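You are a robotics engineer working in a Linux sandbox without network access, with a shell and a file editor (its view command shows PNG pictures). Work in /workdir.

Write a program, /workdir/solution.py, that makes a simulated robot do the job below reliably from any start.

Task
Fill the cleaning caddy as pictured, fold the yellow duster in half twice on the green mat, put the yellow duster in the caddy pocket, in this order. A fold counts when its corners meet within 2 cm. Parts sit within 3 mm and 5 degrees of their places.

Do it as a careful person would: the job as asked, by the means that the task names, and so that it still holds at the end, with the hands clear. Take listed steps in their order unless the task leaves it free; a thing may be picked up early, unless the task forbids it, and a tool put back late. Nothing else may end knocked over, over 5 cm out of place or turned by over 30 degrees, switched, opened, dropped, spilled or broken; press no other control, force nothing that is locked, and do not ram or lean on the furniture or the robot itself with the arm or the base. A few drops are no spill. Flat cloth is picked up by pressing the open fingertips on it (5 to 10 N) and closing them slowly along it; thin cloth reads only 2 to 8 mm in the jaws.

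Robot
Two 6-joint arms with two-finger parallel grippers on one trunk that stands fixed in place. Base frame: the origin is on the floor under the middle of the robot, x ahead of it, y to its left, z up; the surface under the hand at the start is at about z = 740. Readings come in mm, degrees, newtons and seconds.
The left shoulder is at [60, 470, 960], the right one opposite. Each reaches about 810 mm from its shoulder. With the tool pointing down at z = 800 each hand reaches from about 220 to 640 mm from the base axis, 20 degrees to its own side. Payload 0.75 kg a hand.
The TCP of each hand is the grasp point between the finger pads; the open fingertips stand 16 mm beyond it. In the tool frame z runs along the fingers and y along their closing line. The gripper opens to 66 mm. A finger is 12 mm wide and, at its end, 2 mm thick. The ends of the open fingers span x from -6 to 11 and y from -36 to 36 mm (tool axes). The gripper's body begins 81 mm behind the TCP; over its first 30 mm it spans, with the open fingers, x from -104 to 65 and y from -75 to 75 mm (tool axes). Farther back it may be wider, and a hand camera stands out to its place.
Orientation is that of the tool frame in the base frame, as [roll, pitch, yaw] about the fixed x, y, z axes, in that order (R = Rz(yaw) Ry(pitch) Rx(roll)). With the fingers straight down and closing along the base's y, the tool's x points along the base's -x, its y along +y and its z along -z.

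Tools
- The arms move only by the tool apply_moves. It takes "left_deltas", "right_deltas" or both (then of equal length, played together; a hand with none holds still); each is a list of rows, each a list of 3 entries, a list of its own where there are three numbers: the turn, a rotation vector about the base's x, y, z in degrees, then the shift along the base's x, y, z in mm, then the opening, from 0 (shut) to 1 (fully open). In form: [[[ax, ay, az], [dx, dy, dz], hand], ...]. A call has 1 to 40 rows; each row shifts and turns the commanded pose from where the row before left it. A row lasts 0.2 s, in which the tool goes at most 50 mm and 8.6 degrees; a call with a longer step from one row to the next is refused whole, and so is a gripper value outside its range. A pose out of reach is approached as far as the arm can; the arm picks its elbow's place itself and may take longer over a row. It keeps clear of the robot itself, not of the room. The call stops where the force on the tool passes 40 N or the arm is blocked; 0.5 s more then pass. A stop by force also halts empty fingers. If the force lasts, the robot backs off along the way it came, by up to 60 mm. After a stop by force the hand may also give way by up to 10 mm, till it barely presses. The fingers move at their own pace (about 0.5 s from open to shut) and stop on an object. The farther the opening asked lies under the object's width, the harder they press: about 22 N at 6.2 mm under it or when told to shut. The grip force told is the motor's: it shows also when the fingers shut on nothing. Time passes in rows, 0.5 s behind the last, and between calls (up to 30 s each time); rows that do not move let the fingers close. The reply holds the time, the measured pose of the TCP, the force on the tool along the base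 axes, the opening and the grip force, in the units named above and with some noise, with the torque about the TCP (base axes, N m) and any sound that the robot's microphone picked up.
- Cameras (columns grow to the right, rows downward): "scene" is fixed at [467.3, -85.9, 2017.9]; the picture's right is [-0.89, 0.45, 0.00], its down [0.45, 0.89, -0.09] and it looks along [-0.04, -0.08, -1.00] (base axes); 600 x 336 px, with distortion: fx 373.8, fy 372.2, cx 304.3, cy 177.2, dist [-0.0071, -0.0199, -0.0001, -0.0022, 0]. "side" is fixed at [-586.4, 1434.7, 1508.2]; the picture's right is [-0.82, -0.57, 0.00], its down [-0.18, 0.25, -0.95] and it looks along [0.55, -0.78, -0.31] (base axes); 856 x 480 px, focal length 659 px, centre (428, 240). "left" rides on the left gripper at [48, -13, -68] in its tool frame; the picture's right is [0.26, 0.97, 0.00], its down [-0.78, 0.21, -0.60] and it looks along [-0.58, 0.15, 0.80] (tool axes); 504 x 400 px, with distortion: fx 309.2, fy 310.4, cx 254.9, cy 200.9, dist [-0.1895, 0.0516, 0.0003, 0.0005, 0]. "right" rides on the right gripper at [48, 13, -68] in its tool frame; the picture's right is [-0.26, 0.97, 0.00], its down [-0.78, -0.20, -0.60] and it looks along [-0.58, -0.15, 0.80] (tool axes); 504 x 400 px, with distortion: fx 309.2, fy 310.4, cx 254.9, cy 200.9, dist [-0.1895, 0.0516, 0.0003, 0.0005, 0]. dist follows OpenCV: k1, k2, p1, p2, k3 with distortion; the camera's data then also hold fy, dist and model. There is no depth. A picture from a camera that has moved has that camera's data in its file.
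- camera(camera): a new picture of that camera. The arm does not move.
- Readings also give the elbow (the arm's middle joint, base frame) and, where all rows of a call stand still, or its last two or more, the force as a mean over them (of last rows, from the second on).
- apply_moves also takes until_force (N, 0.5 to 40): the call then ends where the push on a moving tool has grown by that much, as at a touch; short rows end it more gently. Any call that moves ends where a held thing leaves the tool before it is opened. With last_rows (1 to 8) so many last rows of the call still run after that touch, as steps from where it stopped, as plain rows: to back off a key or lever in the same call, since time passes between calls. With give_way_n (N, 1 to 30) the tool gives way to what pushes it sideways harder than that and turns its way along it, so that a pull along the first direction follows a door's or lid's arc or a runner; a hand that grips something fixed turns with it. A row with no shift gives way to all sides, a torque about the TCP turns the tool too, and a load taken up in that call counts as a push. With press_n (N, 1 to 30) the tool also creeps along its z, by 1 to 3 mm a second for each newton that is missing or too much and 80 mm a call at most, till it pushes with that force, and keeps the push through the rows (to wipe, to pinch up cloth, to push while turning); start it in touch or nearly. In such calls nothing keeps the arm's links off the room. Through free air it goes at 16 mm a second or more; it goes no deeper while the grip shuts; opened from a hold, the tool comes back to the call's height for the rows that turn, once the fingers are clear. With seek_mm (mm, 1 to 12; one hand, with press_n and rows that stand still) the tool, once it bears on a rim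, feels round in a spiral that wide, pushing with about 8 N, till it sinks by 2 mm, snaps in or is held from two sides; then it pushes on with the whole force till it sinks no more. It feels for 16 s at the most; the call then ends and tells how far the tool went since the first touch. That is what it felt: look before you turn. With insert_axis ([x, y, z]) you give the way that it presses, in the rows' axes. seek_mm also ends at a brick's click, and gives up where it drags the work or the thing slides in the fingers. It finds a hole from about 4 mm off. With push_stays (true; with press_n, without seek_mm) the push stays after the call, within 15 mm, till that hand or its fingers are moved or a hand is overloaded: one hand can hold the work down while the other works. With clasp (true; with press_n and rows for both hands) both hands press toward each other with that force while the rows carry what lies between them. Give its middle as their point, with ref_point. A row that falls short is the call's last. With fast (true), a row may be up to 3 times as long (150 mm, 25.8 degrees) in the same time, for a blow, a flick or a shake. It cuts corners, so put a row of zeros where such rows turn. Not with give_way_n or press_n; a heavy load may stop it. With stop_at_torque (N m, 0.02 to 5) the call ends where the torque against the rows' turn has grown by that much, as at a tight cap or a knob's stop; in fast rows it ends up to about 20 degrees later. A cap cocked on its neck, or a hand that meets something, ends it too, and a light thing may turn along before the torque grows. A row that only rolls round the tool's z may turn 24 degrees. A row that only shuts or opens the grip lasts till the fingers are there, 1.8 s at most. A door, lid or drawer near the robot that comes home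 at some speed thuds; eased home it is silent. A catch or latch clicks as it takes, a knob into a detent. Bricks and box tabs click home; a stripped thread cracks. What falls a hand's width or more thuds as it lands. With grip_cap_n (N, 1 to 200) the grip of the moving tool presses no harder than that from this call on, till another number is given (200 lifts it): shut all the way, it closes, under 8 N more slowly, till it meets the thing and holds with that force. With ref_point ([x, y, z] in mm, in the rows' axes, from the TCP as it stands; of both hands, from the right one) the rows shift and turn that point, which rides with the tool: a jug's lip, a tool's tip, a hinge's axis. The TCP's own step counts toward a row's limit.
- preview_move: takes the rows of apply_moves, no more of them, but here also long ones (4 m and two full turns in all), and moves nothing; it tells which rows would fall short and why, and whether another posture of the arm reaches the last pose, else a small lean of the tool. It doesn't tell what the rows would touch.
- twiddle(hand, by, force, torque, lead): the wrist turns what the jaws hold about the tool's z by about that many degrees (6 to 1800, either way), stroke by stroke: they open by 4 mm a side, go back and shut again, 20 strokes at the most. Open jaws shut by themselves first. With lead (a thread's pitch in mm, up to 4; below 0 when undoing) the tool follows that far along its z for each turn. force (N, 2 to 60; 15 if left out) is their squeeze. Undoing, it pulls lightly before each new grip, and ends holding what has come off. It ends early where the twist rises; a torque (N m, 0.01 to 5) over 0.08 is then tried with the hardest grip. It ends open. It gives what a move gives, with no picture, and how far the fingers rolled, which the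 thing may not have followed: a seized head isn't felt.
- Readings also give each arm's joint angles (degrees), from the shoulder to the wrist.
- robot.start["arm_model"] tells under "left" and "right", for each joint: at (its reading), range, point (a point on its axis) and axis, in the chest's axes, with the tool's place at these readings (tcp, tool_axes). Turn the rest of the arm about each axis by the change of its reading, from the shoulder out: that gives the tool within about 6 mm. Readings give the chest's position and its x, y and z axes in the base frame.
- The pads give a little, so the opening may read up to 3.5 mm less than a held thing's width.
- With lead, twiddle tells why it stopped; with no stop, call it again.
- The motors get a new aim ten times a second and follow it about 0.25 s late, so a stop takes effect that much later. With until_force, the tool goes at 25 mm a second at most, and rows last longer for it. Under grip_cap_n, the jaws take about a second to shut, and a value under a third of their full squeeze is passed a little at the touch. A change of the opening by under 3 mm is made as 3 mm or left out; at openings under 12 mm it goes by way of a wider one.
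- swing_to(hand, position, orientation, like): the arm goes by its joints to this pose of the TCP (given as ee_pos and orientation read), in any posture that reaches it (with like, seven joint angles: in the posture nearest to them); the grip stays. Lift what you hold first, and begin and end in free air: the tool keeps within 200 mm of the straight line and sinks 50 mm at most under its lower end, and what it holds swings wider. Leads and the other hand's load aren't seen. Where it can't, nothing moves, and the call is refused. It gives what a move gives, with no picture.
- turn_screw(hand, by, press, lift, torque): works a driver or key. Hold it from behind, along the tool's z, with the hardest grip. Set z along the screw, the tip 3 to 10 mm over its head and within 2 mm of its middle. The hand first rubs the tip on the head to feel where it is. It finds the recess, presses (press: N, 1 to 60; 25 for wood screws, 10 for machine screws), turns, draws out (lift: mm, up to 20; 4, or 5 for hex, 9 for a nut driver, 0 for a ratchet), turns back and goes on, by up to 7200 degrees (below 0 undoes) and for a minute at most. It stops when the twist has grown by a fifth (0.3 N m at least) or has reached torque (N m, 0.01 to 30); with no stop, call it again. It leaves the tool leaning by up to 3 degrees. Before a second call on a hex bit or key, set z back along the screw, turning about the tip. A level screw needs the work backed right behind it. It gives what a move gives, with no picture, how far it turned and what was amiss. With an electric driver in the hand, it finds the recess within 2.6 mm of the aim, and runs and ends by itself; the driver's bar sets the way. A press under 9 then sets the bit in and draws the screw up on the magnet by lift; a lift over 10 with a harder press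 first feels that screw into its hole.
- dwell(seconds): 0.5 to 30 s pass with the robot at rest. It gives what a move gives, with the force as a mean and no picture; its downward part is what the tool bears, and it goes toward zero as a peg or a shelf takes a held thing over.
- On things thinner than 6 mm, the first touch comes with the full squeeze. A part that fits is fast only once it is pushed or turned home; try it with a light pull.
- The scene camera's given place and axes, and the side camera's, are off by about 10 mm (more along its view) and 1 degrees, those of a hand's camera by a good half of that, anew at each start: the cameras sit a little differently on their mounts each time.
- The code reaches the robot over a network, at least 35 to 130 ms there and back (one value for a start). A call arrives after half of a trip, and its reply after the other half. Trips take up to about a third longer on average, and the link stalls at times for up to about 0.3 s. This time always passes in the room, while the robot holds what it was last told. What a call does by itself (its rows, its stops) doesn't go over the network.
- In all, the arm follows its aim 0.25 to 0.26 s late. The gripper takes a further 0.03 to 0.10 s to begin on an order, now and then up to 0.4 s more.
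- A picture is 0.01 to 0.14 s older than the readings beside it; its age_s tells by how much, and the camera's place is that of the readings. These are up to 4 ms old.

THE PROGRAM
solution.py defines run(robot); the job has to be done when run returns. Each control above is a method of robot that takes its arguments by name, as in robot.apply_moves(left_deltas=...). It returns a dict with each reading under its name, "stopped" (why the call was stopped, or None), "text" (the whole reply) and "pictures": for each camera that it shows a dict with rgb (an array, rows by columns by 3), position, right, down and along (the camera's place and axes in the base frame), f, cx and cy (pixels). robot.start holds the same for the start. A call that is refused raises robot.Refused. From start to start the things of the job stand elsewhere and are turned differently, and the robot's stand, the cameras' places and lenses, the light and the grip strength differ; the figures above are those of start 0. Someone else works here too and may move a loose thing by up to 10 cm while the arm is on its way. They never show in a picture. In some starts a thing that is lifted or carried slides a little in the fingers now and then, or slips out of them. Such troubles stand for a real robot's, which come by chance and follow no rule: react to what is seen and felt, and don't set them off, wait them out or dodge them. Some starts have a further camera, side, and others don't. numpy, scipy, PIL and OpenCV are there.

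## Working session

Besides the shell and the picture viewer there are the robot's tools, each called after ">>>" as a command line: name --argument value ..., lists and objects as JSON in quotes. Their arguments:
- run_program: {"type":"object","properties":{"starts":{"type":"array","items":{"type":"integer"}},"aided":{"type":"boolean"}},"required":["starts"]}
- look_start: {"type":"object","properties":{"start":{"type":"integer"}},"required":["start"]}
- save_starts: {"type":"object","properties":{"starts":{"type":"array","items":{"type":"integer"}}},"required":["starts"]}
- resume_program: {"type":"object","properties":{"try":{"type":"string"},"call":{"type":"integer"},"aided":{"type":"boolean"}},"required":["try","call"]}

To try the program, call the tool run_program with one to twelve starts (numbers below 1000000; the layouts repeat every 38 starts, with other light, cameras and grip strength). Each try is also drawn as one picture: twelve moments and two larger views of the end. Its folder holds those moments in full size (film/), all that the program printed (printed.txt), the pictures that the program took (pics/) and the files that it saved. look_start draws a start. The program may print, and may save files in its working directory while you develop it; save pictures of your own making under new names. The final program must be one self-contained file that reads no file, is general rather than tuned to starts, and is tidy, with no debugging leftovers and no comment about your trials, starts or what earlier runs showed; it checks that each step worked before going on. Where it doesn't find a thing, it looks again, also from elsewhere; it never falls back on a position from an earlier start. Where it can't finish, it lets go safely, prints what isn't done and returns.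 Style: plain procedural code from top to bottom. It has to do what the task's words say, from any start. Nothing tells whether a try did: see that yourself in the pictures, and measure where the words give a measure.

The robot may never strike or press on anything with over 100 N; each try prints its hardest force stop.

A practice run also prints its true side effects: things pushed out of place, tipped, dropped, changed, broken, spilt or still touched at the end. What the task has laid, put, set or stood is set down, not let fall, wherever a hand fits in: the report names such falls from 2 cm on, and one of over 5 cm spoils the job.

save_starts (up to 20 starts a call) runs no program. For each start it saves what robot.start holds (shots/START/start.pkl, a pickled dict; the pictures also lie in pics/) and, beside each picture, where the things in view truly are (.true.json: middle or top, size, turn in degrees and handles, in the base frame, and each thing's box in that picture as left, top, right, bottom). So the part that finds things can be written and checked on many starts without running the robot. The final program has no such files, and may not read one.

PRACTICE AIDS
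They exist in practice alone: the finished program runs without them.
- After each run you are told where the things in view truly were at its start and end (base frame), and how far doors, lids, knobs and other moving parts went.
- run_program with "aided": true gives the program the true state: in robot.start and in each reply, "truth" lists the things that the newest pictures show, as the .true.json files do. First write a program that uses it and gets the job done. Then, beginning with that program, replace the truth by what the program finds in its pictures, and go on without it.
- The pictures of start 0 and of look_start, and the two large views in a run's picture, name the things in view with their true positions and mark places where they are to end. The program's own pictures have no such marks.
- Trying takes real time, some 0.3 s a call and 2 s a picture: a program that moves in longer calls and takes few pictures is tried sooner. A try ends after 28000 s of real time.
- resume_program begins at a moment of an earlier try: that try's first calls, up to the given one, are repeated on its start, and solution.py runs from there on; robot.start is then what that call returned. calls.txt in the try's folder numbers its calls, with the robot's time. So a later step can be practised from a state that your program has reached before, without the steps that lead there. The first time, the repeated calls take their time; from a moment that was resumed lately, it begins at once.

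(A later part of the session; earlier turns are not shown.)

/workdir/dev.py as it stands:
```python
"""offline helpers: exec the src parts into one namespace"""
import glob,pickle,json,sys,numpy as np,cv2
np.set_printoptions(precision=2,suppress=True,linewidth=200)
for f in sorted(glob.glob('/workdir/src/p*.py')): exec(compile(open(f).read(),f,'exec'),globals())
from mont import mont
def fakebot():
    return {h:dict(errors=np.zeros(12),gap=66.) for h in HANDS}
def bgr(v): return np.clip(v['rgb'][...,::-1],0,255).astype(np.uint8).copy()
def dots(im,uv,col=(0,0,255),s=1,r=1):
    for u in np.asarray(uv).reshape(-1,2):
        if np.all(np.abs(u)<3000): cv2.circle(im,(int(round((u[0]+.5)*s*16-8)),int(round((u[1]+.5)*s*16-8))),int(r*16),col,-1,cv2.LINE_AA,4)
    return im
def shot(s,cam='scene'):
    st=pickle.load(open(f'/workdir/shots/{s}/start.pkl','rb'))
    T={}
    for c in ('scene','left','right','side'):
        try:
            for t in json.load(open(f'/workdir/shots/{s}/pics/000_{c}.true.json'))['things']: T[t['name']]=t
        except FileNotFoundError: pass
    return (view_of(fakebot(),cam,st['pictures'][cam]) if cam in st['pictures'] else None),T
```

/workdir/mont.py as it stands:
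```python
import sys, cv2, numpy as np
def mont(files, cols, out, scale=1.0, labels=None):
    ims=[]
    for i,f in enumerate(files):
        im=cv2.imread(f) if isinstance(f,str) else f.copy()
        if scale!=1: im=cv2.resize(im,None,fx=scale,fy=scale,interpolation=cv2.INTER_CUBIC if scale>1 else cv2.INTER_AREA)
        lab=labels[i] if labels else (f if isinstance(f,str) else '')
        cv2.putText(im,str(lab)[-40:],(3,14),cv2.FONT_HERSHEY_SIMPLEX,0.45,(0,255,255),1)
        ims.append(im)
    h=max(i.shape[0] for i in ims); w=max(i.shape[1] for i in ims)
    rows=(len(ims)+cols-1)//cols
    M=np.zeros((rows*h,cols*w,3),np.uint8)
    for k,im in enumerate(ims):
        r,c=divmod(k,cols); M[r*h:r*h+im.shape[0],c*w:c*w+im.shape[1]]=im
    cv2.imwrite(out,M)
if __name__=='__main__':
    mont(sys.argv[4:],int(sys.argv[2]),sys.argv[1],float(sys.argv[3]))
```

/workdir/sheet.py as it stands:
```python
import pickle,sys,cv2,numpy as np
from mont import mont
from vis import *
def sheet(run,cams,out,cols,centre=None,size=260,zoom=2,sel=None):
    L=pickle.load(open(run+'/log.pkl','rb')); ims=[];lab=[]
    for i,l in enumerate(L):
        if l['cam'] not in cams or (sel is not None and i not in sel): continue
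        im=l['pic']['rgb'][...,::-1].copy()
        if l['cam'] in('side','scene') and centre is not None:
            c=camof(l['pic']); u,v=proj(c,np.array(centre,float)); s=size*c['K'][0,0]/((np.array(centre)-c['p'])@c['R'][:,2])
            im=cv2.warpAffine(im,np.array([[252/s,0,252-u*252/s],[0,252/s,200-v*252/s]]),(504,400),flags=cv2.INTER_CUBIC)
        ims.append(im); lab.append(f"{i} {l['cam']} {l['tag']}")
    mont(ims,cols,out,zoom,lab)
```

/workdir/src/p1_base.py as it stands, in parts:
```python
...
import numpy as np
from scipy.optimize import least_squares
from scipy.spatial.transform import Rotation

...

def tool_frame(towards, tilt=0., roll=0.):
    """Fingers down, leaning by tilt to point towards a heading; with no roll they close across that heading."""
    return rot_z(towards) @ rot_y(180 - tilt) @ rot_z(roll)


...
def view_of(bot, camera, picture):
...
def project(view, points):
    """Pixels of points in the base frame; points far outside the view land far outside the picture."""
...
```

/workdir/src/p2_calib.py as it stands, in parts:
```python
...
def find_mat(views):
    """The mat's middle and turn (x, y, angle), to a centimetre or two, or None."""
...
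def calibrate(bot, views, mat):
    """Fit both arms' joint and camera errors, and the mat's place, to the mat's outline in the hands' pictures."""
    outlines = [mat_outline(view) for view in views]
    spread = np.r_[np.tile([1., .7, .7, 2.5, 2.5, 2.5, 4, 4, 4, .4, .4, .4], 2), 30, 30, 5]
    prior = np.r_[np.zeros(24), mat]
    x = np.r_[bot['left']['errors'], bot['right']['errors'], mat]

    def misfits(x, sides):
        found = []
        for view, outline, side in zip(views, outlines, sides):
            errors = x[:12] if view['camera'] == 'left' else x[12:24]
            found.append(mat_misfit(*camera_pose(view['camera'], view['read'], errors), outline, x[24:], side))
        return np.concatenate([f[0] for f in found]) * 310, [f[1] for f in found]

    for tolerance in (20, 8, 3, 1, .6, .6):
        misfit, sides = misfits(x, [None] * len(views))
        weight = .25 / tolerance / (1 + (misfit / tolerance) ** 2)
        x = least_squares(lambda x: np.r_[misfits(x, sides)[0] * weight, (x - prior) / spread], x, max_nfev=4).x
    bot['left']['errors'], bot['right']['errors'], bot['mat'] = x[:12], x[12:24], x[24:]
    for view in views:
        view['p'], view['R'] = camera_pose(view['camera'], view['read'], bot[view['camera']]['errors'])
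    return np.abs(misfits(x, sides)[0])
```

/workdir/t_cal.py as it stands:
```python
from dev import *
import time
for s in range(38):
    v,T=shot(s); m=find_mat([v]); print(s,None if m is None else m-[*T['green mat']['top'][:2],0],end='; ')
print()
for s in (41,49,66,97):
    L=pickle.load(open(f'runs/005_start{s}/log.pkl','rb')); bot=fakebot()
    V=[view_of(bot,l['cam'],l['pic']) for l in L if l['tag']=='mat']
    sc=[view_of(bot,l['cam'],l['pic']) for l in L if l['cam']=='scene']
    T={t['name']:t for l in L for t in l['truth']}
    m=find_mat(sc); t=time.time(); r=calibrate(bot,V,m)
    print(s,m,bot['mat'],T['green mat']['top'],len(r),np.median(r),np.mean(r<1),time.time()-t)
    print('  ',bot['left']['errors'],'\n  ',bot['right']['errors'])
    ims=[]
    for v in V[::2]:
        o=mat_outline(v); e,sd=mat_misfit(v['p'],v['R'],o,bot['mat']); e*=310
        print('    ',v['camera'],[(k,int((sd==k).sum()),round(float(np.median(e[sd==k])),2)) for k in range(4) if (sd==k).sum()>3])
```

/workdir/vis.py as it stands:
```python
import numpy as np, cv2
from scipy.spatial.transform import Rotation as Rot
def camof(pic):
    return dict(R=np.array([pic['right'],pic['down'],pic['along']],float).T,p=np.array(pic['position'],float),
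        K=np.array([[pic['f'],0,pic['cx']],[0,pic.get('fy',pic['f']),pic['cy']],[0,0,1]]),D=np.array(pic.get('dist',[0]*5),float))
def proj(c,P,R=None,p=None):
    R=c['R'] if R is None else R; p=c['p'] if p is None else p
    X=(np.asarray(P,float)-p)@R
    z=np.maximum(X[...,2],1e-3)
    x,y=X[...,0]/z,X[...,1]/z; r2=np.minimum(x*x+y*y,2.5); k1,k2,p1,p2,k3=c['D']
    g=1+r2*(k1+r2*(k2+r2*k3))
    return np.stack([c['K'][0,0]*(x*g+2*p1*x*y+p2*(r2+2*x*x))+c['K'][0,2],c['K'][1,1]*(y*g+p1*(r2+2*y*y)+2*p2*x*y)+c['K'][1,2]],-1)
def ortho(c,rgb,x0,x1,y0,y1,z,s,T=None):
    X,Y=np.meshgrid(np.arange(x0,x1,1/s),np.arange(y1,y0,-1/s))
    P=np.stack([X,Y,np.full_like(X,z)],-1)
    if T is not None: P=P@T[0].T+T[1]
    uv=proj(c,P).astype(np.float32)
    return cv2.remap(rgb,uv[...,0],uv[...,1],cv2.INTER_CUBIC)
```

View /workdir/v/a.png

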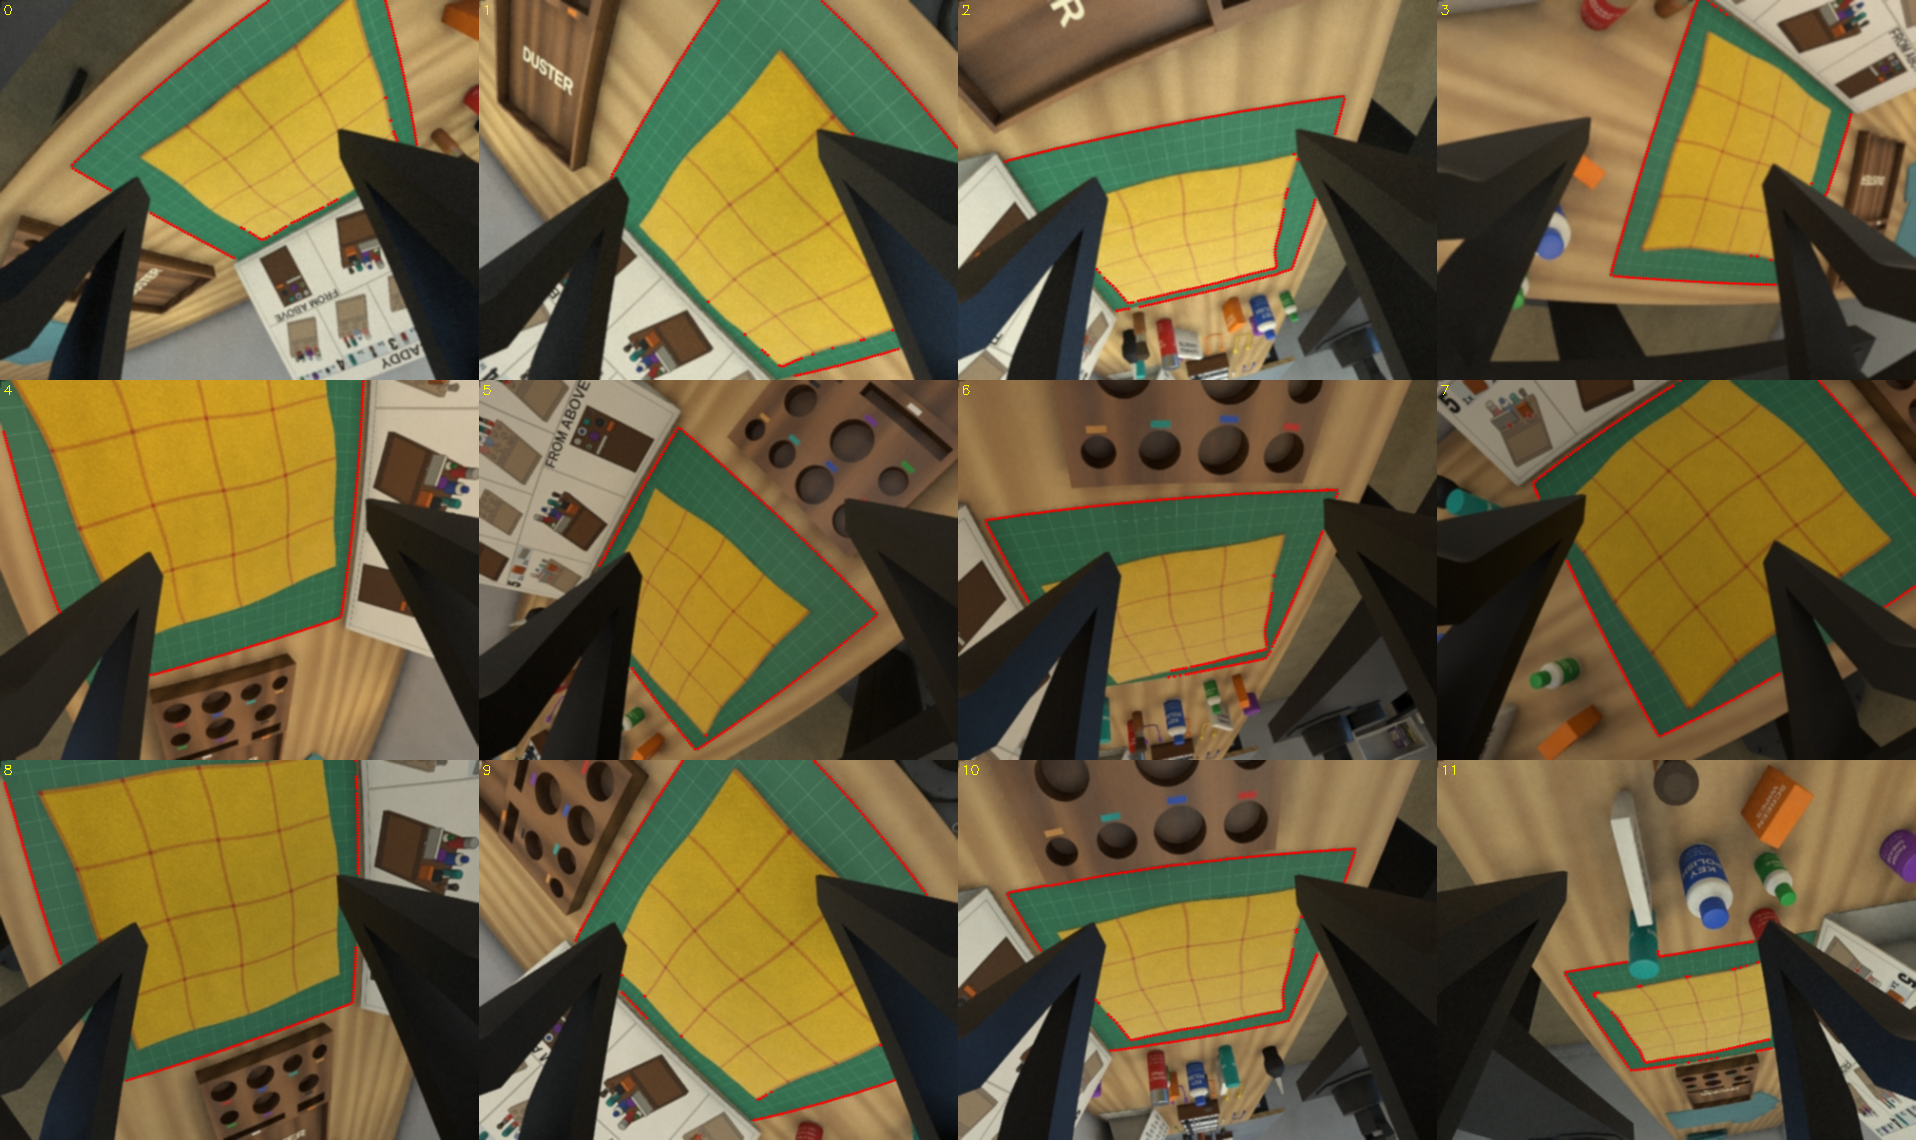

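```bash
cd /workdir && python3 - <<'E'
import re
s=open('src/p2_calib.py').read()
a=s.index('    for tolerance in (20, 8'); b=s.index("    bot['left']['errors'], bot['right']['errors'], bot['mat']")
s=s[:a]+'''    for tolerance in (20, 15, 10, 7, 5, 3, 2, 1.5, 1, 1, .7, .7, .7):
        sides = misfits(x, [None] * len(views))[1]
        x = refine(lambda x: misfits(x, sides)[0], x, prior, spread, tolerance, 1.5)
'''+s[b:]
open('src/p2_calib.py','w').write(s)
s=open('src/p1_base.py').read()
s=s.replace('''def tool_frame(''','''def refine(misfit, x, prior, spread, tolerance, noise):
    """One Gauss-Newton step on x; misfits well beyond the tolerance count for little."""
    now = misfit(x)
    slopes = np.array([(misfit(x + step) - now) * 1e3 for step in np.diag(spread) / 1e3]).reshape(len(x), -1)
    weighted = slopes / (1 + (now / tolerance) ** 2) / noise ** 2
    return x - spread * np.linalg.solve(weighted @ slopes.T + np.eye(len(x)), weighted @ now + (x - prior) / spread)


def tool_frame(''').replace("from scipy.optimize import least_squares\n","")
open('src/p1_base.py','w').write(s)
E
python3 t_cal.py | tail -n +2
```

```text
41 [490. -75.   0.] [458.6  -86.69   0.24] [460.0, -85.0, 742.0] 4216 0.24073239306143673 0.868595825426945 1.7479379177093506
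   [-1.1  -0.62  0.62  2.6   0.66  1.13  5.58 -0.55 -6.58  0.43 -0.12 -0.04] 
   [ 0.8   0.08  0.08 -2.81  0.33  1.87  3.5   1.54  4.17  0.15  0.02  0.04]
     right [(0, 23, -15.35), (1, 56, -0.15), (2, 80, -0.54), (3, 44, -0.39)]
     right [(1, 39, 0.07), (2, 66, 0.46), (3, 65, 0.06)]
     right [(0, 5, -173.38), (1, 107, -0.79), (2, 43, -0.47), (3, 150, 0.17)]
     left [(0, 7, -0.73), (1, 100, -0.42), (2, 57, -0.39), (3, 29, -0.42)]
     left [(0, 5, -1.51), (1, 104, -0.09), (2, 61, 0.1), (3, 67, -0.01)]
     left [(0, 13, -1.33), (1, 161, -25.0), (2, 30, -0.58), (3, 50, -1.55)]
     left [(0, 7, -1.02), (1, 92, -0.08), (2, 62, -0.12), (3, 29, 0.14)]
     left [(1, 78, -0.09), (2, 47, 0.28), (3, 24, 0.25)]
     left [(1, 73, 0.04), (2, 86, -0.13), (3, 57, -0.05)]
     left [(1, 51, 0.24), (2, 51, 0.07), (3, 38, 0.21)]
     left [(1, 61, -0.26), (2, 77, -0.18), (3, 44, -0.36)]
49 [475. -60.   0.] [458.02 -35.18   0.12] [460.0, -35.0, 742.0] 4721 0.19461615601169355 0.9485278542681636 1.6945586204528809
   [ 0.04 -0.01 -0.33 -0.67  1.53  2.49  3.23 -0.55 -4.25 -0.44 -0.02 -0.07] 
   [ 1.41  0.69 -0.97 -3.48  1.29 -4.06  1.45 -6.15  8.12 -0.59 -0.34 -0.05]
     right [(0, 83, 0.26), (2, 64, -0.24), (3, 67, 0.1)]
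     right [(0, 49, 0.12), (1, 29, 0.36), (2, 64, 0.23), (3, 70, -0.91)]
     right [(0, 28, -0.14), (1, 59, -0.09), (2, 55, -0.17), (3, 140, -0.36)]
     left [(0, 51, 0.15), (1, 67, 0.09), (2, 54, -0.06), (3, 42, -0.15)]
     left [(0, 56, -0.0), (1, 62, -0.04), (2, 56, -0.03), (3, 8, 0.19)]
     left [(0, 54, -0.19), (1, 77, -0.48), (2, 68, 0.31), (3, 21, 0.17)]
     left [(0, 50, -0.35), (1, 67, -0.17), (3, 59, 0.16)]
     left [(0, 30, -0.17), (1, 56, 0.47), (2, 84, -0.07), (3, 68, -0.3)]
     left [(0, 69, -0.07), (1, 85, 0.14), (2, 81, -0.11), (3, 7, -0.09)]
     left [(0, 33, -0.3), (1, 64, -0.02), (2, 52, 0.06)]
     left [(0, 10, -0.02), (1, 60, -0.01), (2, 91, -0.26), (3, 38, -0.71)]
66 [470.   5.   0.] [458.11  24.11   1.18] [460.0, 15.0, 742.0] 4175 0.2612764637286215 0.8811976047904192 2.0369999408721924
   [-0.98 -0.27  0.58 -1.19  2.88 -0.04  0.18  4.18  0.88 -0.44 -0.19 -0.03] 
   [ 1.85 -0.08  0.22 -1.87 -2.45 -1.11  1.07  2.01  2.21  0.22 -0.68 -0.04]
     right [(0, 55, 0.31), (2, 64, -0.24), (3, 79, 0.14)]
     right [(0, 10, -0.64), (1, 50, 0.28), (2, 56, 1.48), (3, 66, 0.19)]
     right [(0, 22, 0.18), (1, 68, -0.08), (2, 40, -0.78), (3, 199, -0.82)]
     left [(0, 6, -143.42), (1, 104, -0.57), (2, 34, 0.44), (3, 49, -0.39)]
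     left [(0, 10, -0.96), (1, 89, 0.49), (2, 57, 0.4), (3, 5, -0.25)]
     left [(0, 23, -1.14), (1, 76, 0.11), (2, 18, 0.64)]
     left [(1, 76, -0.05), (2, 88, -0.3), (3, 61, 0.27)]
     left [(0, 55, -0.61), (1, 65, 0.02), (2, 66, -0.18), (3, 39, 0.1)]
     left [(0, 23, -0.84), (1, 50, -0.26), (2, 47, 0.1), (3, 44, 0.03)]
     left [(0, 21, -0.19), (1, 90, 0.49), (2, 29, 0.11)]
     left [(0, 37, -0.04), (1, 81, -0.31), (2, 58, 0.2), (3, 17, -0.21)]
97 [455. -60.   0.] [464.96 -83.05   0.4 ] [460.0, -85.0, 742.0] 4409 0.3378159415876555 0.8385121342708097 3.152376651763916
   [-1.93 -0.23  0.4   3.24  0.24 -0.41  4.15 -2.93 -5.74  0.38  0.04  0.03] 
   [-0.14  0.61 -0.78  0.91 -0.95  1.15 -1.46  0.73 -4.25  0.28 -0.14  0.02]
     right [(0, 6, -1.07), (2, 69, 0.08), (3, 76, 0.13)]
     right [(0, 6, -9.83), (1, 19, 0.03), (2, 116, 0.13), (3, 68, -0.16)]
     right [(0, 34, 0.28), (1, 57, -0.45), (2, 40, -0.41), (3, 72, -0.22)]
     left [(0, 15, -0.48), (1, 69, -0.52), (2, 63, 0.06), (3, 33, 1.55)]
     left [(0, 44, 0.27), (1, 102, 0.28), (2, 28, 0.22)]
     left [(0, 27, 0.12), (1, 62, -0.07), (2, 61, -0.29), (3, 28, -0.03)]
     left [(0, 13, -0.65), (1, 64, -0.45), (2, 57, 0.17)]
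     left [(0, 14, -0.65), (1, 67, 0.01), (2, 66, -0.26), (3, 20, -0.28)]
     left [(0, 19, -0.84), (1, 59, 0.56), (2, 23, 0.01), (3, 57, -0.49)]
     left [(0, 34, 2.3), (1, 82, -0.16), (2, 57, -0.64), (3, 17, 3.13)]
     left [(0, 23, -0.75), (1, 92, 0.08), (2, 93, 0.47), (3, 10, 1.46)]
```

```bash
cd /workdir && cat > t_leaf.py <<'E'
from dev import *
ims=[]
def quad(M):
    x,y=M[:2]
    c=np.array([[x+186,y-208,742],[x+186,y+208,742],[x+350,y+208,990],[x+350,y-208,990]])
    return np.concatenate([np.linspace(c[i],c[(i+1)%4],30) for i in range(4)])
for s in (41,49,66,97):
    L=pickle.load(open(f'runs/005_start{s}/log.pkl','rb')); bot=fakebot()
    V=[view_of(bot,l['cam'],l['pic']) for l in L if l['tag']=='mat']
    sc=[view_of(bot,l['cam'],l['pic']) for l in L if l['cam']=='scene']
    calibrate(bot,V,find_mat(sc)); Q=quad(bot['mat'])
    n=[np.sum((np.abs(project(v,Q)-[252,200])<[250,200]).all(1)) for v in V]
    for i in np.argsort(n)[::-1][:2]: ims.append(dots(bgr(V[i]),project(V[i],Q)))
for s in (0,3,6,10,12,18,26,31):
    v,T=shot(s,'side')
    if v is None: v,T=shot(s)
    M=T['green mat']['top']; Q=quad(M); im=dots(bgr(v),project(v,Q)); u=project(v,Q).mean(0)
    ims.append(cv2.warpAffine(im,np.array([[1.6,0,252-u[0]*1.6],[0,1.6,200-u[1]*1.6]]),(504,400)))
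mont(ims,4,'v/a.png',.95,list(range(16)))
E
python3 t_leaf.py; python3 -c "
from sheet import *
L=pickle.load(open('runs/004_start0/log.pkl','rb'))
print([(i,l['tag']) for i,l in enumerate(L) if i>34])
sheet('runs/004_start0',['left'],'v/b.png',3,zoom=1.25)
"
```

```text
[(35, 'caddy'), (36, 'grip0'), (37, 'grip45'), (38, 'grip90'), (39, 'grip135'), (40, 'grip-45'), (41, 'grip-90'), (42, ''), (43, ''), (44, 'open'), (45, 'open'), (46, 'open'), (47, 'open'), (48, 'open'), (49, 'shut')]
```

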